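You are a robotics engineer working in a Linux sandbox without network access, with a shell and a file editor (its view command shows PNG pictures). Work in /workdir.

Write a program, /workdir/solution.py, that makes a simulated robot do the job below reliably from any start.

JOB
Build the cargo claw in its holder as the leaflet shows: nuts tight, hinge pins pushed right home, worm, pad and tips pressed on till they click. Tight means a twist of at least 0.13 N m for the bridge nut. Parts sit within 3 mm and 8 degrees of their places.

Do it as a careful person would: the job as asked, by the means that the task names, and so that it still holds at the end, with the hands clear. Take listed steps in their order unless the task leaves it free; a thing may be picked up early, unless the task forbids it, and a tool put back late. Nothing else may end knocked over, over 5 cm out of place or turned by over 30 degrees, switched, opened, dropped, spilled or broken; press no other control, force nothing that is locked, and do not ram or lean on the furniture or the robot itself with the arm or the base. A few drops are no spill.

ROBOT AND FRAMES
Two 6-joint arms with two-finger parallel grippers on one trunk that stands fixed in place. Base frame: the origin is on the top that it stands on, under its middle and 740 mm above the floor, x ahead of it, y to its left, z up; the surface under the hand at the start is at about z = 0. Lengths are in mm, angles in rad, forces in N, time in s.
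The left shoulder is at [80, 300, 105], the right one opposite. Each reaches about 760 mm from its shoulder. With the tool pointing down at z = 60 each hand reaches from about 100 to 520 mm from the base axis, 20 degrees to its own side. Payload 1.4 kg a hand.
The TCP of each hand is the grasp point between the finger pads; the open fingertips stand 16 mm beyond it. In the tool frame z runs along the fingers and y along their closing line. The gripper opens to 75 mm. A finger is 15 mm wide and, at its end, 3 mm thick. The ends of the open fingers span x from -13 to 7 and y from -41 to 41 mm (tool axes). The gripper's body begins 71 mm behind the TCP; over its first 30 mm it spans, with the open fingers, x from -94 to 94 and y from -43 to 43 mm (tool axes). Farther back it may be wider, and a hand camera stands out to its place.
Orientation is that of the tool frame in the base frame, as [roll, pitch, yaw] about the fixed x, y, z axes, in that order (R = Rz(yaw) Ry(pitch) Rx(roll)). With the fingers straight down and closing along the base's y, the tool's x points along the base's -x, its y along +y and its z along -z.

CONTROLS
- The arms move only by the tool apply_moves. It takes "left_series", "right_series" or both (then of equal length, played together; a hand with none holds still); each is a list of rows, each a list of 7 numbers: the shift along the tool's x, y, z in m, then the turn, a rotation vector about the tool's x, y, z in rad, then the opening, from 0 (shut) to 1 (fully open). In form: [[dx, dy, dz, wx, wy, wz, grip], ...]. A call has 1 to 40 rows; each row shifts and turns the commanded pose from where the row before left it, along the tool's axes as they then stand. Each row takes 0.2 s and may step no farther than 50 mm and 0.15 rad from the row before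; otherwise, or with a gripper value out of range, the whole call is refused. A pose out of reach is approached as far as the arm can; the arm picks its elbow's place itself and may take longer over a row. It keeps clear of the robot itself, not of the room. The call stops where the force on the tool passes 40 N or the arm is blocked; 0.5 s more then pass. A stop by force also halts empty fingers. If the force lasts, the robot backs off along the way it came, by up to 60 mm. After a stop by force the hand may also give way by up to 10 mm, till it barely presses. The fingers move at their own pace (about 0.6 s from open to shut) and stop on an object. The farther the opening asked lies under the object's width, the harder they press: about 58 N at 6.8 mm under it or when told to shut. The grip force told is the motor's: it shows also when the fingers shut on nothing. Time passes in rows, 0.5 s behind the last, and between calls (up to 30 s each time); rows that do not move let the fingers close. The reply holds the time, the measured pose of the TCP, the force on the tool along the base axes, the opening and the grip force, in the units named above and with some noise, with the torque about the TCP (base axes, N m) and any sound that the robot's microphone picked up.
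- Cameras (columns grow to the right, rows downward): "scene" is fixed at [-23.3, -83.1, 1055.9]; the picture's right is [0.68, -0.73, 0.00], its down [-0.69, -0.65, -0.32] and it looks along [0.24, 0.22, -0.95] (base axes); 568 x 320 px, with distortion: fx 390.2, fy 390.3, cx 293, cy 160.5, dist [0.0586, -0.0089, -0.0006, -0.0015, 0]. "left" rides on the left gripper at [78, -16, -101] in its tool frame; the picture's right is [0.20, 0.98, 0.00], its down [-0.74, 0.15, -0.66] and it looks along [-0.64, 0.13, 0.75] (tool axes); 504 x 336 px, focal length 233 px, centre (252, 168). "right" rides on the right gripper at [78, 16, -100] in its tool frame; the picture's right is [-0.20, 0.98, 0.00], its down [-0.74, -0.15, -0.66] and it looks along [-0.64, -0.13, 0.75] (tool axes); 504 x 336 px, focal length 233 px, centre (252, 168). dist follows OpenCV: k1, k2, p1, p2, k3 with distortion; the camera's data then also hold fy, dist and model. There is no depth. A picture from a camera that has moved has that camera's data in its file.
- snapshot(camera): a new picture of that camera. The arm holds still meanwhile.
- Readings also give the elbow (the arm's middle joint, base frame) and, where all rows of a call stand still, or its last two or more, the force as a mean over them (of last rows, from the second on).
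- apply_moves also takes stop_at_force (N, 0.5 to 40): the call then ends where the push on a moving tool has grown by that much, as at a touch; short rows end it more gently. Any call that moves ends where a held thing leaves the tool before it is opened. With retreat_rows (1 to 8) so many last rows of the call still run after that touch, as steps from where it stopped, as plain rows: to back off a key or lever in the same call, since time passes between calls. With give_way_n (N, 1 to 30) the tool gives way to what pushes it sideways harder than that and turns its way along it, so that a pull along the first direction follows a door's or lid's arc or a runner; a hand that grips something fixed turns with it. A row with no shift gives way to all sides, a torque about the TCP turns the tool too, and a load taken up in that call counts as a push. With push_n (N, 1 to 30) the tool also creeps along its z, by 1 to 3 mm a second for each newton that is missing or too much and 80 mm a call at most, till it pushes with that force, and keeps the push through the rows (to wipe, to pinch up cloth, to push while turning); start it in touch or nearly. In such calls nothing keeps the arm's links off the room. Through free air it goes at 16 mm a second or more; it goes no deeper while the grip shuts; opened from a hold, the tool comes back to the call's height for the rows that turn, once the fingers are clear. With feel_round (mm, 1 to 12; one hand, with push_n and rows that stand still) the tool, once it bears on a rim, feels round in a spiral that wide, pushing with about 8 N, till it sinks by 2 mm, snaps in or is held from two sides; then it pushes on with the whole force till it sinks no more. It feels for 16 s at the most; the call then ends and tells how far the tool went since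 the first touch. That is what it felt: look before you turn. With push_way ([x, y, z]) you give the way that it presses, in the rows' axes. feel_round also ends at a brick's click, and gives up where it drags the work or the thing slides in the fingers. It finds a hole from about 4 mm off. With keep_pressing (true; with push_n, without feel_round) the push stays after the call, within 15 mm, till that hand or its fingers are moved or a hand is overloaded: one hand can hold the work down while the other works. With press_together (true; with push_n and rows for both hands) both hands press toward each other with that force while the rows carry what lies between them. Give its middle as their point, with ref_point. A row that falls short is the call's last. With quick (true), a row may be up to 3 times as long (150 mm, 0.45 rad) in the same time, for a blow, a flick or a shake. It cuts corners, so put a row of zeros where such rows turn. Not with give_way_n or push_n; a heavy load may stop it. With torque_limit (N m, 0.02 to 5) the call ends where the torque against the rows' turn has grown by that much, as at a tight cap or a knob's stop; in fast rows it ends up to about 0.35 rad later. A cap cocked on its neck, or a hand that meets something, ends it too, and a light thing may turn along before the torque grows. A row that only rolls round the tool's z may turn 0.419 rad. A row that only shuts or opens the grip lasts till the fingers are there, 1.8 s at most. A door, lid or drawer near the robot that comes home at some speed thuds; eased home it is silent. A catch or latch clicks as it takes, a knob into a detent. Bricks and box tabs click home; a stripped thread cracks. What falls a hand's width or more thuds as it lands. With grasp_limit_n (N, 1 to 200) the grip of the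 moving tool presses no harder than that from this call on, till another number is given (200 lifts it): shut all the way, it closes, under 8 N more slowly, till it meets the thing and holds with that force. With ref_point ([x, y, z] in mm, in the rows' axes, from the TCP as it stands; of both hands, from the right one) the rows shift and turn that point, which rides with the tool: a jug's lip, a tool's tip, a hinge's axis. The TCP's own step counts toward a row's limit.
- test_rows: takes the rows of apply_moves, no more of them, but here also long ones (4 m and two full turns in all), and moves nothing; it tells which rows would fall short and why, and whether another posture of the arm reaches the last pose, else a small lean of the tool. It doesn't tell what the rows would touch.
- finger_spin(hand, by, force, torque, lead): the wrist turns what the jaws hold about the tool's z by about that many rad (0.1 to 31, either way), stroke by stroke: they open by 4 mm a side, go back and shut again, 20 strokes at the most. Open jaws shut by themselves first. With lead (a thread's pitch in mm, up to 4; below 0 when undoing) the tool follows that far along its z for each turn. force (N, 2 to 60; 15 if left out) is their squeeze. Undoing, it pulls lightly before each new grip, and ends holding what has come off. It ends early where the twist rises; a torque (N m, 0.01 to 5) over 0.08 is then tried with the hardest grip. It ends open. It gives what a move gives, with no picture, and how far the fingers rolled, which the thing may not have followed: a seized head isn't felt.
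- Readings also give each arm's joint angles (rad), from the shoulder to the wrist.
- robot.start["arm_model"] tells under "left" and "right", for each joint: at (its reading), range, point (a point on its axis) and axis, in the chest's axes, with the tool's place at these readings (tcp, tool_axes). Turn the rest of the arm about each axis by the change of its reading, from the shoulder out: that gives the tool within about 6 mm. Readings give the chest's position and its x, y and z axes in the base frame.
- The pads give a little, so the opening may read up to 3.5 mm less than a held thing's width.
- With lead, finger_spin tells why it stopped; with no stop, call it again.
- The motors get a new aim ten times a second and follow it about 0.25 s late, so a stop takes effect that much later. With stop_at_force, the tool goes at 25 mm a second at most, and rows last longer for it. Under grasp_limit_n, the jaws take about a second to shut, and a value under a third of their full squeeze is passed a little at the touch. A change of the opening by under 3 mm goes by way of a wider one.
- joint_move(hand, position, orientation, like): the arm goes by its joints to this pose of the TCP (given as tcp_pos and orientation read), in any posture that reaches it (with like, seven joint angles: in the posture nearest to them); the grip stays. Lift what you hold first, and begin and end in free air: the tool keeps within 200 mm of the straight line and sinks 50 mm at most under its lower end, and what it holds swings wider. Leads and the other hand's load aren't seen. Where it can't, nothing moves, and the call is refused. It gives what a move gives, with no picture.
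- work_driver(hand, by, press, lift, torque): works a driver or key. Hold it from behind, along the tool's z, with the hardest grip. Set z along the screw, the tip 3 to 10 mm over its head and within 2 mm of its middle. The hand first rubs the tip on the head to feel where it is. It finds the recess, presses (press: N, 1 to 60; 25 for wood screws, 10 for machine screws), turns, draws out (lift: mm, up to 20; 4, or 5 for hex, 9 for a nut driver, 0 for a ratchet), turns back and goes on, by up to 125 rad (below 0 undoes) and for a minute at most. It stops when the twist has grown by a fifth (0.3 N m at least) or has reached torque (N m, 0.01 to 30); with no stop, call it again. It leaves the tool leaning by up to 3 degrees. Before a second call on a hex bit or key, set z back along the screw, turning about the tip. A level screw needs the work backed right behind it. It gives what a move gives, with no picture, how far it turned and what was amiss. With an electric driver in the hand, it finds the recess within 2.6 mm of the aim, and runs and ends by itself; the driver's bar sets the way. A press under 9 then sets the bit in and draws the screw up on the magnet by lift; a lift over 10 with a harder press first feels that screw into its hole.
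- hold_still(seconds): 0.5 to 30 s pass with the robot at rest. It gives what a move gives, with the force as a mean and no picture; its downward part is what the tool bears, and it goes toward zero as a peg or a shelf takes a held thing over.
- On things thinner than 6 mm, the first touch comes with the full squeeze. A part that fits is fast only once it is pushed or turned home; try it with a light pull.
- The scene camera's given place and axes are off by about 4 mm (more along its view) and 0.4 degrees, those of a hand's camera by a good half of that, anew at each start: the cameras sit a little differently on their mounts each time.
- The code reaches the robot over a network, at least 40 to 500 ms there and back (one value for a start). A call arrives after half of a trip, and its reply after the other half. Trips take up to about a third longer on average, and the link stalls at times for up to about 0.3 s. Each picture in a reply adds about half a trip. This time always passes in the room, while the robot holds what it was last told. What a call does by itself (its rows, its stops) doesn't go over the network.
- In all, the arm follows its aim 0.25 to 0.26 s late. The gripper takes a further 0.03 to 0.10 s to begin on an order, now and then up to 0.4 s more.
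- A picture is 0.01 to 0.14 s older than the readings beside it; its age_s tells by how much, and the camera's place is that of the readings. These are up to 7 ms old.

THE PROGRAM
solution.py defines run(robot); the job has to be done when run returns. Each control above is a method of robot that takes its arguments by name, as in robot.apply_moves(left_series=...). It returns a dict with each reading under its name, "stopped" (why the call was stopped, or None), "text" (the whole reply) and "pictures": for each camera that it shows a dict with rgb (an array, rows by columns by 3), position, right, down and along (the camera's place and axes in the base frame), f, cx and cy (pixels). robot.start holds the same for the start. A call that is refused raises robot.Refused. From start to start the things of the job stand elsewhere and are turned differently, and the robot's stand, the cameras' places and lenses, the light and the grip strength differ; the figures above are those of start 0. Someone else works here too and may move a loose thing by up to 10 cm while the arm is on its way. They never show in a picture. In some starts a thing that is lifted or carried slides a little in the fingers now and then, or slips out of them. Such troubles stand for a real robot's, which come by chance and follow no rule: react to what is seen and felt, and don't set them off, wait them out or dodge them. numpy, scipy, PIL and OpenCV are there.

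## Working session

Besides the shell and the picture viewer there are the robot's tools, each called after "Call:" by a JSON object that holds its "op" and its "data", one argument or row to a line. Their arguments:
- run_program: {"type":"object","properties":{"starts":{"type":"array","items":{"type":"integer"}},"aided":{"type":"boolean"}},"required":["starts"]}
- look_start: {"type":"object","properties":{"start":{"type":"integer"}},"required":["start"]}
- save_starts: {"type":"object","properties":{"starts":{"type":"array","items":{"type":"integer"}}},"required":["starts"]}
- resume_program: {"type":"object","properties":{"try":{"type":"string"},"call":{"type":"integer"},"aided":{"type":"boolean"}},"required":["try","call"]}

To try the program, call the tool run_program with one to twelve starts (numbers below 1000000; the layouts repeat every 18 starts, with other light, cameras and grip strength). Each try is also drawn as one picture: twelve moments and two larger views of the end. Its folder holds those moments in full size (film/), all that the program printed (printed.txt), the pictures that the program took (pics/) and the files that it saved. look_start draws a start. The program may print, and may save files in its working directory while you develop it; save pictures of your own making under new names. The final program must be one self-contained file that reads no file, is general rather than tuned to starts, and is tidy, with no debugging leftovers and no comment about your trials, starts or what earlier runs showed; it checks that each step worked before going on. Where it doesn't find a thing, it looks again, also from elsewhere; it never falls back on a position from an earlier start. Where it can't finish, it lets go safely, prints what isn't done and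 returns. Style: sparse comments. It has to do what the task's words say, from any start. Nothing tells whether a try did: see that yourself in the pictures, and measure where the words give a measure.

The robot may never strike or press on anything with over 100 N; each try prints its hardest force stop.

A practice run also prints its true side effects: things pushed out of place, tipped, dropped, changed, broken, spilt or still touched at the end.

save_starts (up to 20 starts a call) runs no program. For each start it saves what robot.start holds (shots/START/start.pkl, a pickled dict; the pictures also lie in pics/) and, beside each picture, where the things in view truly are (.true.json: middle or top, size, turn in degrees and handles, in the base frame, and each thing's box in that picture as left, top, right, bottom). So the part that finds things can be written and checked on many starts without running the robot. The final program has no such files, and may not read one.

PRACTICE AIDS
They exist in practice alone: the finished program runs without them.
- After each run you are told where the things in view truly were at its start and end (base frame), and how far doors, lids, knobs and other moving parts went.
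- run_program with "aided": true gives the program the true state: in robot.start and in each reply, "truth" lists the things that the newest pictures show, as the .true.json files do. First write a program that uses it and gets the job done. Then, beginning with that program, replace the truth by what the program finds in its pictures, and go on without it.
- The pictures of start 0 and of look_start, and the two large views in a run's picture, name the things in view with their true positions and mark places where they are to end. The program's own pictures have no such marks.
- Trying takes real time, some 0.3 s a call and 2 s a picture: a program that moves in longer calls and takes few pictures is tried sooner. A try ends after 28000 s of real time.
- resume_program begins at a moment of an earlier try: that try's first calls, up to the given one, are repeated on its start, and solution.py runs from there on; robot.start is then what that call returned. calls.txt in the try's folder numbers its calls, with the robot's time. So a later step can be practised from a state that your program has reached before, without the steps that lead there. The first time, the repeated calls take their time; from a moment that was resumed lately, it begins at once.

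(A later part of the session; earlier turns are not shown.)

```bash
cd /workdir; cat src/e_parts.py src/g_space.py
```

```text
# ---------------------------------------------------------------- what the things look like

STUD, HINGE, PIN_HEAD = 26.92, (46.02, 0, 63.6), 24
CLEVISES = [turn_z(45 + 90 * k) for k in range(4)]
SLOT_STEP = 58
SLOTS = [shift(0, SLOT_STEP * (k - 1.5), 10) for k in range(4)]


def holder_solids():
    solids = [(box(-80, 80, -80, 80, 0, 10, 8.6), "plate"), (box(-51.55, 51.55, -51.55, 51.55, 10, 14.65, 4), "grey"),
              (box(-10.66, 10.66, -13.76, -10.91, 14.65, 34.65), "grey"),
              (box(-10.66, 10.66, 31.39, 33.17, 14.65, 34.65), "grey")]
    for s in (-1, 1):
        solids += [(rod(5.12, 14.65, 77, s * STUD), "post"),
                   (lathe((2.64, 77), (2.64, 96.65), (1.64, 98.65), x=s * STUD), "bright"),
                   (box(s * 10.66, s * 13.68, -13.76, 33.17, 14.65, 34.65), "grey")]
    cheek = [(32.97, 14.65), (58.77, 14.65), (58.77, 70.8), (55.92, 73.65), (35.82, 73.65), (32.97, 70.8)]
    for k, clevis in enumerate(CLEVISES):
        solids += placed(turn_z(90 * k), [(box(52.75, 61.31, -15.24, 15.24, 10, 19.3), "black")])
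        solids += placed(clevis, [
            (slab(cheek, 6.19, 12.85), "grey"), (slab(cheek, -12.85, -6.19), "grey"),
            (box(32.97, 58.77, -6.19, 6.19, 14.65, 51.6), "grey"), (box(56.9, 58.77, -6.19, 6.19, 51.6, 57.5), "grey"),
            (box(32.97, 35.7, -6.19, 6.19, 51.6, 57.5), "grey"),
            (slab(circle(5.08, HINGE[0], HINGE[2]), -12.9, -12), "brass"),
            (slab(circle(2.26, HINGE[0], HINGE[2]), -12.95, -12), "hole")])
    return solids


def servo_solids():
    body = [(box(-9.8, 9.8, -10.1, 30.3, z0, z1), m)
            for z0, z1, m in ((0, 9.25, "black"), (9.25, 26.15, "purple"), (26.15, 37.2, "black"))]
    flanges = [(box(-8.7, 8.7, y0, y1, 26.45, 29), "black") for y0, y1 in ((-17.35, -10.1), (30.3, 37.55))]
    return body + flanges + [(lathe((2.7, 37.2), (2.7, 43), (1.7, 44)), "brass")]


def bridge_solids():
    solids = [(rod(11.5, 0, 11.65), "blue"), (lathe((3.5, 11.65), (3.5, 17), (2.5, 18)), "steel"),
              (box(-STUD, STUD, -3.35, 3.35, 0, 11.2), "blue")]
    for x in (-STUD, STUD):
        solids += [(rod(6.35, 0, 11.45, x), "blue"), (rod(2.4, 10, 11.5, x), "hole")]
    return solids


def pin_solids():
    rims = [(4.2 + 1.5 * np.sin(a), 1.5 * np.sin(a) + 0.02, 1.5 - 1.5 * np.cos(a)) for a in rad(np.linspace(0, 90, 5))]
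    head = loft(*[(rect(-half, half, -half, half, r), z) for half, r, inset in rims for z in (inset - PIN_HEAD, -inset)])
    return placed(turn_y(90), [(head, "orange"), (lathe((2.1, 0), (2.1, 22), (1.1, 23.2)), "steel")])


def finger_solids():
    outlines = ([(-32.6, 8), (-9.6, 8), (-9.6, 24.9), (-30.6, 24.9)], [(-9.6, 0), (9.6, 0), (9.6, 24.9), (-9.6, 24.9)],
                [(-9.6, 24.9), (9.6, 24.9), (29.6, 58.3), (15.6, 58.3)],
                [(15.6, 58.3), (29.6, 58.3), (11.3, 91), (-2, 91), (-2, 88)])
    return [(slab(outline, -6.1, 6.1), "white") for outline in outlines] + [(box(0.8, 9, -4, 4, 91, 101), "white")]


def rack_solids():
    cheeks = [(box(-13.7, 13.7, side * 6.5, side * 12.2, 0, 14.75), "wood") for side in (-1, 1)]
    return [(box(-40, 40, -115, 115, 0, 10, 4), "wood")] + [s for slot in SLOTS for s in placed(slot, cheeks)]


WORM_SOLIDS = [(lathe((9.6, 0), (11.7, 4.2), (11.7, 17.8), (9.75, 21.4)), "cream"),
               (lathe((3.35, 21.4), (3.35, 30.5), (2.3, 32)), "steel")]
BUSH_SOLIDS = [(rod(7.65, 0, 10), "brass"), (rod(4.1, -0.05, 10.05), "hole")]
NUT_SOLIDS = [(rod(4.5, 0, 4.5), "mirror"), (rod(8.45, 4.5, 13.9), "mirror"), (rod(8.45, 13.9, 14), "bright"),
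              (rod(2.46, -0.05, 14.05), "hole")]
PAD_SOLIDS = [(lathe((10.8, 0), (11.05, 12.7), (8, 16)), "black")]
TIP_SOLIDS = [(loft((square(7.35), 0), (square(7.55), 16.3), (square(6.1), 20)), "red")]


def jaw_solids(side):
    """One jaw, with its pad at y = 0."""
    layers = [(rect(back, front, side * inner, side * outer), z) for z, back, front, inner, outer in (
        (14, -3.74, 5.95, -0.24, 2.62), (8, -11.36, 5.41, 0.06, 4.05), (0, -19.78, 5.47, 0.46, 5.46),
        (-11.92, -30.6, 5.57, 1.06, 7.45), (-49.72, -62, 5.86, 2.95, 23), (-70, -94, 5.9, 3, 23))]
    return [(loft(a, b), "jaw") for a, b in zip(layers, layers[1:])]


JAWS = {side: Shape(jaw_solids(side)) for side in (-1, 1)}
PALM = Shape([(box(-90, 14, -43, 43, -100, -56), "jaw")])
HAND_BODY = surface([
    (box(-94, 6, -43, 43, -84, -70), "jaw"), (rod(33, -205, -78, -44), "jaw"),
    (box(70, 102, -33, 33, -125, -93), "jaw"), (box(-16, 80, -22, 22, -138, -116), "jaw")], 10)
JAW_POINTS = {side: np.vstack([surface(JAWS[side].solids, 4.5), box(-3, 5.9, 0, 2.6 * side, 15.9, 16)]) for side in JAWS}
PINCH = np.array([0.5, 0, 10])
TABLE = 0.6


def hand_points(width):
    return np.vstack([HAND_BODY] + [JAW_POINTS[s] + [0, s * width / 2, 0] for s in JAWS])


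def pointing(heading, lean):
    """A tool that points down with its jaws' slopes toward heading, and leans that way."""
    return turn_z(heading) @ turn_y(180 - lean)


def grips(width, points, headings=(0,), cost=0.0):
    """Tool poses in a part's frame, each with the part's width there and a cost."""
    return [(shift(*point) @ pointing(heading, lean) @ shift(*-PINCH), width,
             cost + 0.2 * k + ((lean - 10) / 35) ** 2 + (max(lean - 28, 0) / 12) ** 2)
            for k, point in enumerate(points) for heading in headings for lean in range(-45, 51, 5)]


def side_grips(width, points, headings=(0,), slant=0):
    """Grips from the side and from below, for a part that has fallen over; shallow, to clear the table."""
    depth = lambda lean: shift(*-PINCH) @ shift(z=-2 - 3 * abs(np.sin(rad(2 * lean))))
    return [(shift(*point) @ turn_y(slant) @ pointing(heading, lean) @ depth(lean), width, 8 + 0.5 * k)
            for k, point in enumerate(points) for heading in headings for lean in range(45, 316, 10)]


def folds(n, turn=turn_z):
    return [turn(360 * k / n) for k in range(n)]


def resting(T, points):
    """A pose moved up or down until the lowest of some points is on the table."""
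    return moved(T, UP * (TABLE - apply(T, points)[:, 2].min()))


class Kind:
    """A sort of thing: its shape and leading tints, the turns that leave it the same, and its grips."""

    def __init__(self, name, solids, key, turns, holds=(), count=1, headings=range(0, 360, 20), side=turn_y(90)):
        self.name, self.shape, self.key, self.count = name, Shape(solids), tint_set(key), count
        self.turns, self.round = np.array(turns), len(turns) > 4
        self.middle = (self.shape.V.min(0) + self.shape.V.max(0)) / 2
        self.radius = norm(self.shape.V - self.middle, axis=1).max()
        self.upright, self.side = (resting(np.eye(4), self.shape.V) if holds else np.eye(4)), resting(side, self.shape.V)
        self.period = 360 / len([turn for turn in turns if turn[2, 2] > 0.99])
        self.rests = [turn_z(heading) @ self.upright for heading in headings if heading < self.period]
        if holds:
            self.grips, self.widths, self.costs = (np.array(column) for column in zip(*filter(self.fits, holds)))
            self.points = surface(solids, 4)

    def fits(self, hold):
        """Whether the hand touches the part with its pads alone, there and on its way in."""
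        T, width, _ = hold
        places = (T, width + 2), (T, width + 8), (T @ shift(z=-7), width + 4), (T @ shift(z=-14), width + 4)
        return all(self.shape.distances(apply(U, hand_points(gap)), 1.0).min() > 0 for U, gap in places)

    def stands(self, T):
        return (T @ self.turns)[:, 2, 2].max() > 0.985

    def stood(self, T):
        """The pose on the table into which a part settles that is nearly upright at T."""
        T = T @ self.turns[(T @ self.turns)[:, 2, 2].argmax()]
        level = turn_z(yaw_of(T)) @ self.upright
        return moved(level, (apply(T, self.middle) - apply(level, self.middle)) * [1, 1, 0])

    def about_middle(self, mm, deg):
        """Covariance of a pose that is unsure in every way that shows."""
        A = adjoint(shift(*self.middle))
        return A @ spread(mm, [deg, deg, 0.01 if self.round else deg]) @ A.T


HOLDER = Kind("holder", holder_solids(), "dark", folds(1), headings=range(-40, 41, 10))
RACK = Kind("rack", rack_solids(), "wood brass", folds(2), headings=range(0, 180, 10))
SERVO = Kind("servo", servo_solids(), "dark purple", folds(1),
             grips(20, [(0, y, 34) for y in (10, 15, 5, 0, 20)], (90, 270)) + grips(40.6, [(0, 10.1, 38.8)], (0, 180), 2.5)
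             + side_grips(40.6, [(0, 10.1, 13), (0, 10.1, 7), (-4, 10.1, 37), (4, 10.1, 37)], (0, 180))
             + side_grips(20, [(0, 22, 28), (0, -2, 28), (0, 10, 8)], (90, 270)))
WORM = Kind("worm", WORM_SOLIDS, "light", folds(24), grips(23.4, [(0, 0, 13), (0, 0, 17)]) + side_grips(23.4, [(0, 0, 13)]))
BUSH = Kind("bush", BUSH_SOLIDS, "brass", folds(24), grips(15.6, [(0, 0, 9.5)]) + side_grips(15.6, [(0, 0, 7)]))
BRIDGE = Kind("bridge", bridge_solids(), "blue", folds(2),
              grips(23.2, [(0, 0, 9.8)]) + grips(66.7, [(0, 0, 9.8)], (90,), 5)
              + side_grips(23.2, [(0, 0, 7)]) + side_grips(65.8, [(0, y, 7) for y in (0, -4, 4)], (90, 79, 101)), side=turn_x(90))
NUT = Kind("nut", NUT_SOLIDS, "light", folds(24), grips(17, [(0, 0, 12)]) + side_grips(17, [(0, 0, 10)]), 2)
PAD = Kind("pad", PAD_SOLIDS, "dark", folds(24), grips(22, [(0, 0, 10)]) + side_grips(22, [(0, 0, 9)]))
FINGER = Kind("finger", finger_solids(), "light", folds(1),
              grips(12, [(11, 0, 42), (17, 0, 51), (21, 0, 60), (15, 0, 71), (9, 0, 82)], (0, 180))
              + side_grips(12, [(11, 0, 42), (15, 0, 71), (-15, 0, 17)], (0, 180))
              + side_grips(12.2, [(16.5, 0, 69), (12.5, 0, 76)], (90, 270), -30)
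              + side_grips(14, [(9.5, 0, 39), (14, 0, 45.5)], (90, 270), 34), 4, headings=(), side=turn_x(90))
PIN = Kind("pin", pin_solids(), "orange brass", folds(4, turn_x),
           grips(11.8, [(x, 0, 3.8) for x in (-14, -18, -21)], (0, 180)) + grips(11.8, [(-2.5, 0, 3.8)], (0, 180), 3)
           + grips(47.4, [(-0.4, 0, 3)], (90, 270), 6), 4)
TIP = Kind("tip", TIP_SOLIDS, "red", folds(4), grips(15, [(0, 0, 11)]) + side_grips(20, [(0, 0, 10)], (90,), 90)
           + side_grips(15, [(x, 0, z) for x in (0, 4) for z in (11, 16, 5)]), 4)
PARTS = [SERVO, WORM, BUSH, BRIDGE, NUT, PAD, FINGER, PIN, TIP]
# ---------------------------------------------------------------- free space and ways through it

GIRTH = 38


def from_upper_arm(arm, Q):
    """How much nearer the robot's guard would let the hand come to its own upper arm, at each set of angles."""
    points = HAND_BODY[::3]
    shoulder, elbow = np.moveaxis(arm.link.points(Q)[:, :2, None], 1, 0)
    X, way = apply(arm.link.pose(Q), points) - shoulder, (elbow - shoulder) / arm.link.lengths[0]
    gaps = norm(X - np.maximum((X * way).sum(-1, keepdims=True), 0) * way, axis=2)
    return (gaps - np.where(points[:, 0] > 20, 26, 55)).min(1)


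class Terrain:
    """Height maps of the obstacles, grown by each of a few margins for the hand and for the arm's links.
    The claw's fingers overhang, so the hand is tested against their true shape."""

    MARGINS, LINK_MARGINS = (1, 2.5, 5, 10, 20), (5, 20)
    CORNER, SIZE = np.array([-300, -1000]), (1200, 2000)

    def __init__(self, solids, fingers):
        bulges = [apply(T, V) for T in fingers for V, _ in FINGER.shape.solids]
        self.fingers, self.beside_finger = fingers, self.heights(bulges, [20])[20]
        self.maps = self.heights(solids, self.MARGINS) | self.heights(solids + bulges, np.add(self.LINK_MARGINS, GIRTH))

    def heights(self, solids, widths):
        maps = {width: np.zeros(self.SIZE, np.int16) for width in widths}
        for V in sorted(solids, key=lambda V: V[:, 2].max()):
            outline = cv2.convexHull(np.round(8 * (V[:, :2] - self.CORNER)[:, ::-1]).astype(np.int32))
            for width, heights in maps.items():
                top = int(4 * (V[:, 2].max() + width))
                cv2.fillConvexPoly(heights, outline, top, shift=3)
                cv2.polylines(heights, [outline], True, top, int(2 * width), shift=3)
        return {width: heights.ravel() for width, heights in maps.items()}

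    def clearance(self, X, margins, girth, floor):
        """The widest margin that each set of balls keeps; from the table it keeps floor times as much."""
        at = np.clip(X[..., :2] - self.CORNER + 0.5, 0, np.subtract(self.SIZE, 1)).astype(np.int32)
        cell, z = at[..., 0] * self.SIZE[1] + at[..., 1], 4 * X[..., 2]
        clear, open_ = np.zeros(len(X)), np.arange(len(X))
        for margin in margins:
            heights = np.maximum(self.maps[girth + margin][cell[open_]], 4 * (girth + max(1.5, floor * margin)))
            open_ = open_[(z[open_] > heights).all(1)]
            clear[open_] = margin
        if not girth:
            row, point = np.nonzero((z < self.beside_finger[cell]) & (clear > 0)[:, None])
            for T in self.fingers if len(row) else ():
                gaps = FINGER.shape.distances(apply(inv(T), X[row, point]))
                np.minimum.at(clear, row, gaps * (gaps > 1.3))
        return clear

    def around(self, arm, Q, points, floor=0.0):
        """The clearance of the forearm, and of points that ride with the tool, at each set of angles."""
        clear, share = np.zeros(len(Q)), np.linspace(0, 1, 9)[:, None]
        for first in range(0, len(Q), 200):
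            q = Q[first:first + 200]
            P = arm.link.points(q)
            motor = P[:, 2:] - 52 * (spin(2, q[:, 0]) @ spin(1, q[:, 1:4].sum(1)))[:, None, :, 0]
            links = np.concatenate([P[:, 1:2] + share * (P[:, 2:3] - P[:, 1:2]), P[:, 3:], motor], 1)
            clear[first:first + 200] = np.min([self.clearance(apply(arm.tool(q), points), self.MARGINS, 0, floor),
                                               self.clearance(links, self.LINK_MARGINS, GIRTH, floor),
                                               np.maximum(from_upper_arm(arm, q), 0)], 0)
        return clear

    def route(self, arm, goal, points, rng):
        """Angles to pass on the way to goal, each with the least clearance of its leg."""
        ends = np.array([arm.q, goal])
        high = np.c_[ends[:, 0], [[-0.2, 1.1, 1.6]] * 2, ends[:, 4:]]
        vias = [ends + (high - ends) * share for share in (0.15, 0.35, 0.6, 1)]
        vias += [arm.within_limits(arm.joints_for(moved(arm.tool(ends), UP * rise))) for rise in (20, 45, 80)]
        vias = np.vstack(vias)
        vias = np.vstack([vias, np.repeat(vias, 2, axis=0) + rng.normal(0, 0.2, (2 * len(vias), 6))])
        vias = vias[arm.link.room(vias) > 0]
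        nodes = np.vstack([ends, vias[self.around(arm, vias, points) > 0]])
        length = norm((nodes[:, None] - nodes) * [400, 400, 300, 240, 190, 110], axis=2)
        cost, clear = length + 120, {}
        while True:
            before = dijkstra(cost, indices=0, return_predecessors=True)[1]
            if before[1] < 0:
                return []
            path = [1]
            while path[0]:
                path.insert(0, before[path[0]])
            legs = list(zip(path, path[1:]))
            if all(leg in clear for leg in legs):
                return [(nodes[b], clear[a, b]) for a, b in legs]
            for a, b in set(legs) - set(clear):
                n = int(length[a, b] / 12) + 2
                c = self.around(arm, nodes[a] + (nodes[b] - nodes[a]) * (np.arange(n)[:, None] + 0.5) / n, points, 3)
                clear[a, b] = c.min()
                # Only the first steps may graze something, if the arm already stands that close.
                excused = min(np.argmax(np.r_[c, 1] > 0), 4) * (a == 0)
                risk = length[a, b] * np.mean((20 / np.maximum(c, 1)) ** 1.3 - 1) + 3000 * excused
                cost[a, b] = 0 if (c == 0).sum() > excused else cost[a, b] + risk
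```

```bash
cd /workdir; cat src/h_bench.py src/i_plan.py
```

```text
# ---------------------------------------------------------------- looking about

STANCES = np.array([turn_z(way) @ turn_y(-tilt) @ pointing(roll - way, 0) for tilt in (0, 15, 30, 45, 60)
                    for way in range(0, 360, 30 if tilt else 360) for roll in range(0, 360, 20)])
CELLS = np.moveaxis(np.mgrid[0:900:10, -1000:1000:10, 0:1][..., 0], 0, -1) + np.array([5.0, 5, 0])
NEAR, AJAR = 430, 12


class Bench:
    """The two arms, and what they know of the table."""

    def __init__(self, robot):
        self.robot, self.belief, self.rng = robot, Belief(), np.random.default_rng(1)
        self.arms = [Arm(robot, name, self.belief) for name in ("left", "right")]
        self.things, self.ghosts, self.active, self.hands, self.sought = [], [], None, self.arms, PARTS
        self.seen, self.table, self.wood = np.zeros((3, *CELLS.shape[:2]), bool)
        sides = [arm.tool()[1, 3] for arm in self.arms]
        self.ends = [min(sides[1] - 90, -NEAR), max(sides[0] + 90, NEAR)]

    def all(self, kind):
        return [thing for thing in self.things if thing.kind is kind]

    def loose(self, kind):
        return [thing for thing in self.all(kind) if thing.parent is None]

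    def surroundings(self):
        """Solids that stand for the trunk, the arms' feet and all that has not been seen to be bare table."""
        solids = [rod(53, 0, 60), rod(42, 0, 105), box(-300, 24, -24, 24, 0, 1000)]
        solids += [rod(52, 0, 150, *arm.link.base[:2]) for arm in self.arms]
        solids += [box(-300, 900, -1000, self.ends[0], 0, 1000), box(-300, 900, self.ends[1], 1000, 0, 1000)]
        if not (self.all(HOLDER) and self.all(RACK)):
            solids.append(box(150, NEAR, -1000, 1000, 0, 112))
        elif len(self.all(FINGER)) < FINGER.count:
            solids.append(apply(self.all(RACK)[0].pose(), box(-36, 36, -98, 98, 0, 112)))
        free = self.table | (CELLS[..., 0] < NEAR)
        for thing in self.things:
            if thing.parent is None:
                V = apply(thing.pose(), thing.shape.V)[:, 1::-1] - CELLS[0, 0, 1::-1]
                free |= grown(cv2.fillConvexPoly(np.uint8(free) * 0, cv2.convexHull(np.int32(V / 10 + 0.5)), 1), 2)
        free = grown(grown(free, 4), -4)
        fronts = 10 * np.argmin(np.vstack([free[:, ::2] & free[:, 1::2], np.zeros(100, bool)]), axis=0)
        # Behind the holder stands the leaflet, which leans back.
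        edges = {y: (x, any(abs(y - holder.centre()[1]) < 220 for holder in self.all(HOLDER)))
                 for x, y in zip(fronts, range(-1000, 1000, 20))}
        for (x, leans), rows in itertools.groupby(edges, edges.get):
            rows = list(rows)
            steps = [(x + 0.55 * z, z + 20) for z in range(0, 241, 15)] if leans else [(x, 255)]
            solids += [box(front, 900, rows[0], rows[-1] + 20, 0, top) for front, top in steps]
        return solids

    def terrain(self, arm, without=None, coming=()):
        """What an arm must keep clear of, less one thing and with some (kind, pose) that are not there yet.
        Ghosts mark where parts that are being looked for were last seen."""
        items = [(thing.kind, thing.pose()) for thing in self.things if thing not in (without, arm.held)]
        items += [*coming, *self.ghosts]
        solids = [apply(T, V) for kind, T in items if kind is not FINGER for V, _ in kind.shape.solids]
        other = self.arms[arm is self.arms[0]]
        q = self.parked(other)
        links = other.link.points(q)[1:, None] + rod(45, -45, 0)[::3]
        solids += [apply(other.tool(q), hand_points(AJAR)), links.reshape(-1, 3)]
        return Terrain(self.surroundings() + solids, [T for kind, T in items if kind is FINGER])

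    def load_points(self, arm, width):
        points = hand_points(width)[::2]
        return np.vstack([points, apply(arm.held.local(), arm.held.kind.points)]) if arm.held else points

    def parked(self, arm):
        return np.array([0.15 * np.sign(arm.link.base[1]), -0.45, 1.25, 1.6, 0, 0])

    def use(self, arm):
        """Parks the arm that worked last, if it is not this one."""
        if self.active not in (None, arm):
            self.travel(self.active, self.parked(self.active), AJAR)
        if arm not in (None, self.active):
            arm.sync(arm.q)
        self.active = arm

    def travel(self, arm, goal, opening=None):
        self.use(arm)
        terrain, points = self.terrain(arm), self.load_points(arm, max(arm.width, opening or 0))
        legs = terrain.route(arm, goal, points, self.rng)
        if not legs:
            # The hand may stand closer to something than a route is allowed to come.
            back = arm.line(moved(arm.tool(), 20 * unit(UP - arm.tool()[:3, 2])))
            if arm.link.room(back).min() > -0.03 and terrain.around(arm, arm.q[None], points)[0] < 5:
                arm.follow(back, 35)
            legs = terrain.route(arm, goal, points, self.rng)
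        if not legs:
            raise Setback("there is no free way")
        log("  travel", arm.name, [float(c) for _, c in legs])  #dev
        for k, (q, clear) in enumerate(legs):
            late = k == 0 and len(legs) > 1 and clear < 20
            if not arm.follow([q], np.interp(clear, [2.5, 20], [70, 220]), None if late else opening, 0):
                raise Setback("the arm was stopped on its way")
        arm.sync(arm.aim)

    def wake(self):
        """Raises both hands, and lets each camera learn its mount from the sight of its jaws."""
        for arm in self.arms:
            rise = arm.link.solve(moved(arm.link.pose(arm.q), 70 * UP))
            parked = self.parked(arm)
            arm.follow([arm.within_limits(rise), np.r_[rise[0], parked[1:]]], rest=0)
            arm.follow([parked], rest=4)
            for opening in (arm.WIDEST, 40, AJAR):
                arm.wait(2, opening)
                View(arm, self.things).measure_jaws()

    def look(self, arm):
        """Takes a picture and learns what it shows of the table."""
        view = View(arm, self.things)
        view.study(self.sought)
        eye = view.arm.camera()[0]
        P = apply(inv(eye), CELLS.reshape(-1, 3)).reshape(CELLS.shape)
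        uv, covered, far = view.pic.project(P), view.covered(), norm(P, axis=2)
        shown = view.pic.inside(uv) & (P[..., 2] > 0) & (far < 1.75 * eye[2, 3])
        u, v = np.round(uv[shown]).astype(int).T
        self.table[shown] |= ~covered[v, u] & (view.pic.tints[v, u] == 0)
        self.wood[shown] |= grown(RACK.key[view.pic.tints] & ~covered, -2)[v, u]
        if view.sure() or not self.all(HOLDER):
            plain = ~grown(view.covered(()), 12)[v, u] & view.pic.inside(uv[shown], 18)
            self.seen[shown] |= plain & (far[shown] < 470) & (far[shown] > 1.05 * eye[2, 3])
        rows = CELLS[0, self.table[:60].sum(0) > 8, 1].tolist()
        self.ends = [min([self.ends[0], *rows]), max([self.ends[1], *rows])]
        return view

    def look_at(self, point, distance, arms=None, unlike=()):
        """Looks at a point from above, if possible not from the directions in unlike. Returns the view, or None."""
        choices = []
        for arm in arms or self.hands:
            spot = apply(arm.lens, distance * unit([0, -0.32, 1]))
            poses = frame(STANCES[:, :3, :3], point - STANCES[:, :3, :3] @ spot)
            Q = arm.joints_for(poses)
            keep = arm.link.room(Q) > 0.08
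            keep[keep] = self.terrain(arm).around(arm, Q[keep], self.load_points(arm, arm.width), 3) >= 20
            for q, eye in zip(Q[keep], poses[keep] @ arm.lens):
                sight = unit(point - eye[:3, 3])
                cost = (angle(sight, -UP) / 30) ** 2 + 0.5 * norm((q - arm.q) * [1, 1, 1, 1, 1, 0.5]) + abs(q[4]) / 2
                cost += 1.5 * (arm is not self.active) + sum(max(0, 4 - angle(sight, old) / 10) for old in unlike)
                choices.append((cost, arm, q, sight))
        if not choices:
            return None
        _, arm, q, sight = min(choices, key=lambda choice: choice[0])
        try:
            self.travel(arm, q, None if arm.held else AJAR)
        except Setback as setback:  #dev
            log("NOVIEW", setback)  #dev
            return None  #dev
        except Setback:
            return None
        view = self.look(arm)
        view.sight = sight
        return view

    def views_over(self, centre, looks=40):
        """Views of the unseen table, outward from centre."""
        reach, off = np.min([norm(CELLS - arm.link.base, axis=2) for arm in self.hands], 0), norm((CELLS - centre)[..., :2], axis=2)
        within = (reach < 640) & (reach > 90) & (norm(CELLS, axis=2) > 60) & (CELLS[..., 0] < 640) & (off < 700)
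        prior = within / (1 + (off / 300) ** 2) * np.where(abs(CELLS[..., 0] - 270) < 190, 1, 0.2)
        aimed = np.zeros_like(self.seen)
        while looks:
            wanted = ~self.seen * (CELLS[..., 1] > self.ends[0] - 60) * (CELLS[..., 1] < self.ends[1] + 60)
            wanted = prior * (wanted + 30 * self.wood * (not self.all(RACK)))
            gain = cv2.GaussianBlur(wanted, (0, 0), 8, borderType=cv2.BORDER_CONSTANT) * (wanted > 0) * ~aimed
            if gain.max() < 0.002:
                return
            spot = CELLS.reshape(-1, 3)[gain.argmax()]
            aimed |= norm(CELLS - spot, axis=2) < 60
            view = next(self.views_round(spot, (310, 400, 230)), None)
            log("search", spot, bool(view), "%.3f" % gain.max(), len(self.things))  #dev
            if view:
                looks -= 1
                yield view

    def views_round(self, point, distances, arms=None):
        """Views of a point from one side after another."""
        sights = []
        for distance in distances:
            if view := self.look_at(point, distance, arms, sights):
                sights.append(view.sight)
                yield view

    def look_for(self, kinds, views):
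        """Takes views until all things of some kinds are known. Tells whether they are."""
        return any(all(len(self.all(kind)) >= kind.count for kind in kinds) for _ in itertools.chain([None], views))

    def survey(self):
        """Finds the holder and the rack, gauges both arms on the holder, then finds the parts."""
        self.seen[:] = False
        if not self.look_for((HOLDER, RACK), self.views_over(np.array([300.0, 0, 0]))):
            raise Setback("the holder or the rack was not found")
        self.seen[:] = False
        self.holder, self.rack = self.all(HOLDER)[0], self.all(RACK)[0]
        self.hands = [arm for arm in sorted(self.arms, key=lambda arm: arm is not self.active)
                      if len(list(self.views_round(self.holder.centre(), (200, 260, 200), [arm]))) > 1]
        self.look_for([FINGER], self.views_round(self.rack.centre(), (290, 250, 330, 290)))
        self.look_for(PARTS, self.views_over(self.holder.centre()))

    def examine(self, first):
        """Looks at the patch of a glimpse from several sides, and adds the part that lies there, if any."""
        kind, spot, glimpses = first.kind, first.spot.copy(), []
        for count, view in enumerate(self.views_round(spot, (210, 170, 170, 200, 180, 260))):
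            glimpse = Glimpse(view, kind, self.things)
            if glimpse.focus([first] + glimpses):
                glimpses.append(glimpse)
                spot[:] = meeting([first] + glimpses)
            log("  glimpse #%d" % (len(RECORD) - 1), len(glimpses), spot)  #dev
            if len(glimpses) == 3 or count - len(glimpses) > 2 * bool(glimpses):
                break
        rating, W = fallen_pose(kind, glimpses) if len(glimpses) > 1 else (0, None)
        if rating > 0.55 and len(self.all(kind)) < kind.count:
            on_foot = kind.stands(W) and apply(W, kind.shape.V)[:, 2].min() < 4.5
            W = kind.stood(W) if on_foot else W
            self.things.append(Thing(self.belief, kind, W, lying(kind, W, 2, 3) if on_foot else kind.about_middle(1.2, 3)))
            log("FOUND %.0f" % self.robot.clock, kind.name, "%.2f" % rating, on_foot, apply(W, kind.middle), W[:3, 2], W[:3, 0], tell(self, self.things[-1]))  #dev

    def inspections(self, kind, near):
        """Looks over the table, outward from near, and examines each patch that may be a part of a kind."""
        tried = []
        for view in itertools.chain(self.views_round(near * [1, 1, 0], (280, 330)), self.views_over(near, 16)):
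            glimpse = Glimpse(view, kind, self.things)
            for spot in sorted(glimpse.spots(), key=lambda spot: norm(spot - near)):
                cell = tuple(np.clip((spot - CELLS[0, 0])[:2] / 10, 0, np.subtract(CELLS.shape[:2], 1)).astype(int))
                on_table = spot[0] < NEAR or grown(self.table, 3)[cell]
                on_robot = min(norm((spot - base)[:2]) for base in (0, *(arm.link.base for arm in self.arms))) < 72
                log("  spot #%d" % (len(RECORD) - 1), spot, on_table, on_robot)  #dev
                if on_table and not on_robot and len(tried) < 10 and all(norm(spot - old) > 30 for old in tried):
                    tried.append(spot)
                    glimpse.spot = spot
                    self.examine(glimpse)
                    yield
            yield

    def recover(self, kind, near):
        """Looks for missing parts, however they may lie."""
        self.seen[:], self.sought = False, ()
        try:
            self.look_for([kind], self.inspections(kind, near))
        finally:
            self.sought = PARTS
# ---------------------------------------------------------------- choosing grips

Ledge = namedtuple("Ledge", "depth room centre")
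Stance = namedtuple("Stance", "cost turn out")
Move = namedtuple("Move", "cost arm part seat hold width out put")
NO_MOVE = Move(np.inf, *[None] * 7)
LOOSE, HOVER = 4, 10


class Seat:
    """Where the hand leaves a part: its pose on a parent, the ledges that it may catch on (how far short of home,
    the room to either side and the middle of that room), the forces to press it home with, how far it then sinks
    by itself, how far short of home a stop means that it jams, how far short it may seem when it is home,
    and the play that it has there. The gate is the first narrow ledge."""

    def __init__(self, kind, parent, T, ledges=(), presses=(5,), clicks=False, sinks=0, jams=np.inf, slack=2.2,
                 way=-UP, nose=(0, 0, 0), turns=None, play=spread([0.3, 0.3, 0.15], 0.4)):
        self.kind, self.parent, self.T, self.part = kind, parent, T, None
        self.ledges = [Ledge(depth, np.array([x, y], float), np.r_[centre or 0, 0]) for depth, x, y, *centre in ledges]
        self.gate = next((ledge for ledge in self.ledges if ledge.room.min() < 2), None)
        self.entry = ledges[0][0] if ledges else 0
        self.presses, self.clicks, self.sinks, self.jams, self.slack, self.play = presses, clicks, sinks, jams, slack, play
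        self.own_axes, self.nose = np.vstack([np.eye(3)[np.equal(way, 0)], way]), np.array(nose, float)
        self.turns, self.gap = kind.turns if turns is None else turns, LOOSE if parent else 10

    def pose(self):
        return self.parent.pose() @ self.T if self.parent else self.T

    def axes(self):
        """Two directions across the part's way, and that way."""
        return self.own_axes @ self.pose()[:3, :3].T

    def way(self):
        return self.axes()[2]


class Planner(Bench):
    """Chooses arms, grips and the order of like parts."""

    def ease(self, arm, terrain, poses, points, least=0.07):
        """A cost for each tool pose that grows near the joints' ends and near obstacles."""
        tilt, cant = np.degrees([np.arccos(np.clip(-poses[:, 2, 2], -1, 1)), np.arcsin(np.minimum(abs(poses[:, 2, 1]), 1))])
        cost, ok = np.full(len(poses), np.inf), np.flatnonzero((tilt < 68) & (cant < 42))
        Q = arm.joints_for(poses[ok])
        room = arm.link.room(Q)
        ok, Q, room = ok[room > least], Q[room > least], room[room > least]
        awkward = 0.5 * Q[:, 4] ** 2 + np.maximum(tilt[ok] - 46, 0) / 5 + np.maximum(cant[ok] - 7, 0) / 6
        clear = terrain.around(arm, Q, points)
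        cost[ok] = np.where(clear > 0, 0.12 / room + 3.5 / np.maximum(clear, 1) + awkward, np.inf)
        return cost

    def stances(self, arm, terrain, kind, W, turns, grips, opening, lift, least=0.07):
        """For each grip, the best way to stand at a part at W, to move it by lift, and to leave it."""
        poses = (W @ turns @ grips[:, None]).reshape(-1, 4, 4)
        points, body = hand_points(opening)[::2], apply(W, kind.shape.V)
        cost = self.ease(arm, terrain, poses, points, least)
        for share in (1, 0.5):
            ok = np.isfinite(cost)
            cost[ok] = np.maximum(cost[ok], 0.6 * self.ease(arm, terrain, moved(poses[ok], share * lift), points, least))
        leaving, outs = np.full(len(poses), np.inf), np.zeros((len(poses), 3))
        # Only on an upright part, held from above, can the jaws leave in another way than straight back.
        plain = np.outer((grips[:, 2, 2] < -0.6) & (abs(grips[:, 2, 1]) < 0.15), (W @ turns)[:, 2, 2] > 0.98).ravel()
        for slant in (0, 0.5, 1, 2):
            ok = np.flatnonzero(np.isfinite(cost) & (leaving > 0.4 + slant / 2) & (plain | (slant == 1)))
            ways = (1 - slant) * UP - slant * poses[ok, :3, 2]
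            ways /= norm(ways, axis=1)[:, None]
            tip = np.einsum("nij,nj->ni", apply(poses[ok], points), ways).min(1)
            out = ways * ((ways @ body.T).max(1) - tip + 9)[:, None]
            effort = np.max([self.ease(arm, terrain, moved(poses[ok], share * out), points, least) for share in (0.3, 0.65, 1)], 0)
            effort = 0.3 * effort + slant / 2 + norm(out, axis=1) / 200
            better = effort < leaving[ok]
            leaving[ok[better]], outs[ok[better]] = effort[better], out[better]
        ok = np.isfinite(cost)
        cost[ok] += leaving[ok] + np.interp(from_upper_arm(arm, arm.joints_for(poses[ok])), [0, 8, 18, 35], [8, 2.5, 0.5, 0])
        for name, T, penalty in self.shunned:
            if name == arm.name:
                cost[(abs(poses - T)[:, :3] < [0.15, 0.15, 0.15, 8]).all((1, 2))] += penalty
        cost, outs = cost.reshape(len(grips), -1), outs.reshape(len(grips), -1, 3)
        return [Stance(cost[g, k], turns[k], outs[g, k]) for g, k in enumerate(cost.argmin(1))]

    def lift(self, part):
        return UP * (HOVER + 22 if part.kind is FINGER else 22) if part.exit is None else part.exit

    def picks(self, arm, terrain, part):
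        """The best stance at a part for each of its grips."""
        kind, stances = part.kind, {}
        for width in np.unique(kind.widths):
            some = np.flatnonzero(kind.widths == width)
            stances.update(zip(some, self.stances(arm, terrain, kind, part.pose(), kind.turns, kind.grips[some],
                                                  width + part.gap, self.lift(part))))
        return {g: stance for g, stance in stances.items() if np.isfinite(stance.cost)}

    def moves(self, parts, seats, reserved=()):
        """The best move of each part to each seat, with room left for parts in the reserved seats."""
        kind, best = seats[0].kind, dict.fromkeys(itertools.product(parts, seats), NO_MOVE)
        for arm in self.hands:
            plain = self.terrain(arm)
            picks = {part: self.picks(arm, self.terrain(arm, part) if part in self.things else plain, part) for part in parts}
            usable = np.array(sorted(set().union(*picks.values())), int)
            for seat in seats if len(usable) else ():
                others = [(kind, other.pose()) for other in reserved if other is not seat]
                terrain = self.terrain(arm, None, others) if others else plain
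                for width in np.unique(kind.widths[usable]):
                    some = usable[kind.widths[usable] == width]
                    puts = self.stances(arm, terrain, kind, seat.pose(), seat.turns, kind.grips[some], width + seat.gap,
                                        -seat.way() * (seat.entry + HOVER))
                    for part, (g, put) in itertools.product(parts, zip(some, puts)):
                        if pick := picks[part].get(g):
                            cost = kind.costs[g] + pick.cost + 1.5 * put.cost + 0.3 * (arm is not self.active)
                            if cost < best[part, seat].cost:
                                best[part, seat] = Move(cost, arm, part, seat, pick.turn @ kind.grips[g], width, pick.out,
                                                        seat.pose() @ put.turn @ kind.grips[g])
        return best

    def next_pair(self, parts, seats):
        """Shares out the parts among the seats; returns the pair that would be hardest to do last."""
        cost = {pair: min(move.cost, 40) for pair, move in self.moves(parts, seats, seats).items()}
        shares = [list(zip(chosen, order)) for chosen in itertools.combinations(parts, min(len(parts), len(seats)))
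                  for order in itertools.permutations(seats, len(chosen))]
        log("  costs", np.array([[cost[p, s] for s in seats] for p in parts]).round(1).tolist())  #dev
        return max(min(shares, key=lambda pairs: sum(cost[pair] ** 2 for pair in pairs)), key=cost.get)

    def allowed(self, move):
        """Asks the robot's own guard about both ends of a move."""
        self.use(move.arm)
        for T, away in ((move.part.pose() @ move.hold, 0), (move.put, -move.seat.way() * (move.seat.entry + HOVER))):
            if not move.arm.admits(moved(T, away)):
                self.shunned.append((move.arm.name, T, np.inf))
                return False
        return True

    def plan(self, part, seat):
        """The best move of a part to a seat that the robot allows."""
        for _ in range(10):
            move = self.moves([part], [seat])[part, seat]
            if move is NO_MOVE or self.allowed(move):
                return move
        return NO_MOVE

    def spots(self, kind, rest, askew=False):
        """For a few places on bare table, the roomiest and handiest first, a seat for each heading of a part
        in the pose rest. If askew, the part may also be let go with a small tilt."""
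        taken = np.vstack([apply(thing.pose(), thing.shape.V)[::3, :2] for thing in self.things if not thing.parent])
        plate = apply(self.holder.pose(), surface(HOLDER.shape.solids[:1], 20))[:, :2]
        cells = CELLS[::2, ::2][(self.table & (CELLS[..., 0] > 110) & (CELLS[..., 0] < NEAR - 30))[::2, ::2]]
        room = norm(cells[:, None, :2] - np.vstack([taken, plate]), axis=2).min(1) - kind.radius
        reach = np.array([norm(cells - arm.link.base, axis=1) for arm in self.hands])
        worth = np.where((room > 22) & (reach.min(0) > 170), np.minimum(room, 60) - reach.max(0) / 5, -np.inf)
        rest, turns = moved(rest, -apply(rest, kind.middle) * [1, 1, 0]), kind.turns
        if askew and kind not in (FINGER, PIN):
            tilts = [turn_y(-15), turn_y(15)] + [turn_x(-15), turn_x(15)] * (kind.period > 90)
            turns = np.array([*turns, *(inv(rest) @ resting(rest @ turn @ tilt, kind.shape.V) for turn in turns for tilt in tilts)])
        headings = np.arange(0, kind.period if rest[2, 2] > 0.99 else 360, 30)
        for _ in range(8):
            if np.isfinite(worth.max()):
                spot = cells[worth.argmax()]
                worth[norm(cells - spot, axis=1) < 90] = -np.inf
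                yield [Seat(kind, None, shift(*spot) @ turn_z(heading) @ rest, turns=turns) for heading in headings]

    def relay(self, part, spots, seats, fair):
        """The move to the best of some stops on the way to any of some seats, with the cost of both legs."""
        best = np.inf, None
        for k, stops in enumerate(spots):
            first = self.moves([part], stops)
            stops = [stop for stop in stops if first[part, stop].cost < best[0]]
            probes = [Thing(Belief(), part.kind, stop.pose(), 0) for stop in stops]
            second = self.moves(probes, seats) if stops else {}
            costs = [(first[part, stop].cost + min(second[probe, seat].cost for seat in seats), stop)
                     for stop, probe in zip(stops, probes)]
            best = min([best, *costs], key=lambda pair: pair[0])
            log("  relay", np.round([c for c, _ in costs], 1))  #dev
            if best[0] < fair + 3 * k:
                break
        move = self.plan(part, best[1]) if best[1] else NO_MOVE
        return move if move is NO_MOVE else move._replace(cost=best[0])

    def graspable(self, part):
        """Whether a hand can take a part, if need be with a narrower opening."""
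        for part.gap in (WIDE, NARROW):
            if any(self.picks(arm, self.terrain(arm, part), part) for arm in self.hands):
                return True
        return False

    def next_move(self, part, seat):
        """The move of a part to its seat, or first to a handier place. A fallen part is stood up first, if it can be,
        and for that it may have to be laid down anew."""
        if not self.graspable(part):
            return NO_MOVE
        kind, move = part.kind, self.plan(part, seat)
        fallen = not kind.stands(part.pose())
        if fallen or move.cost > 9:
            detour = self.relay(part, self.spots(kind, kind.upright, fallen), [seat], 22 if fallen else 8)
            move = detour if detour.cost < move.cost + 15 * fallen else move
        for rest in (resting(part.pose(), kind.shape.V), kind.side) * fallen:
            if move is NO_MOVE:
                stands = next(self.spots(kind, kind.upright, True), [])
                move = self.relay(part, self.spots(kind, rest, True), stands + [seat], 35)
        return move
```

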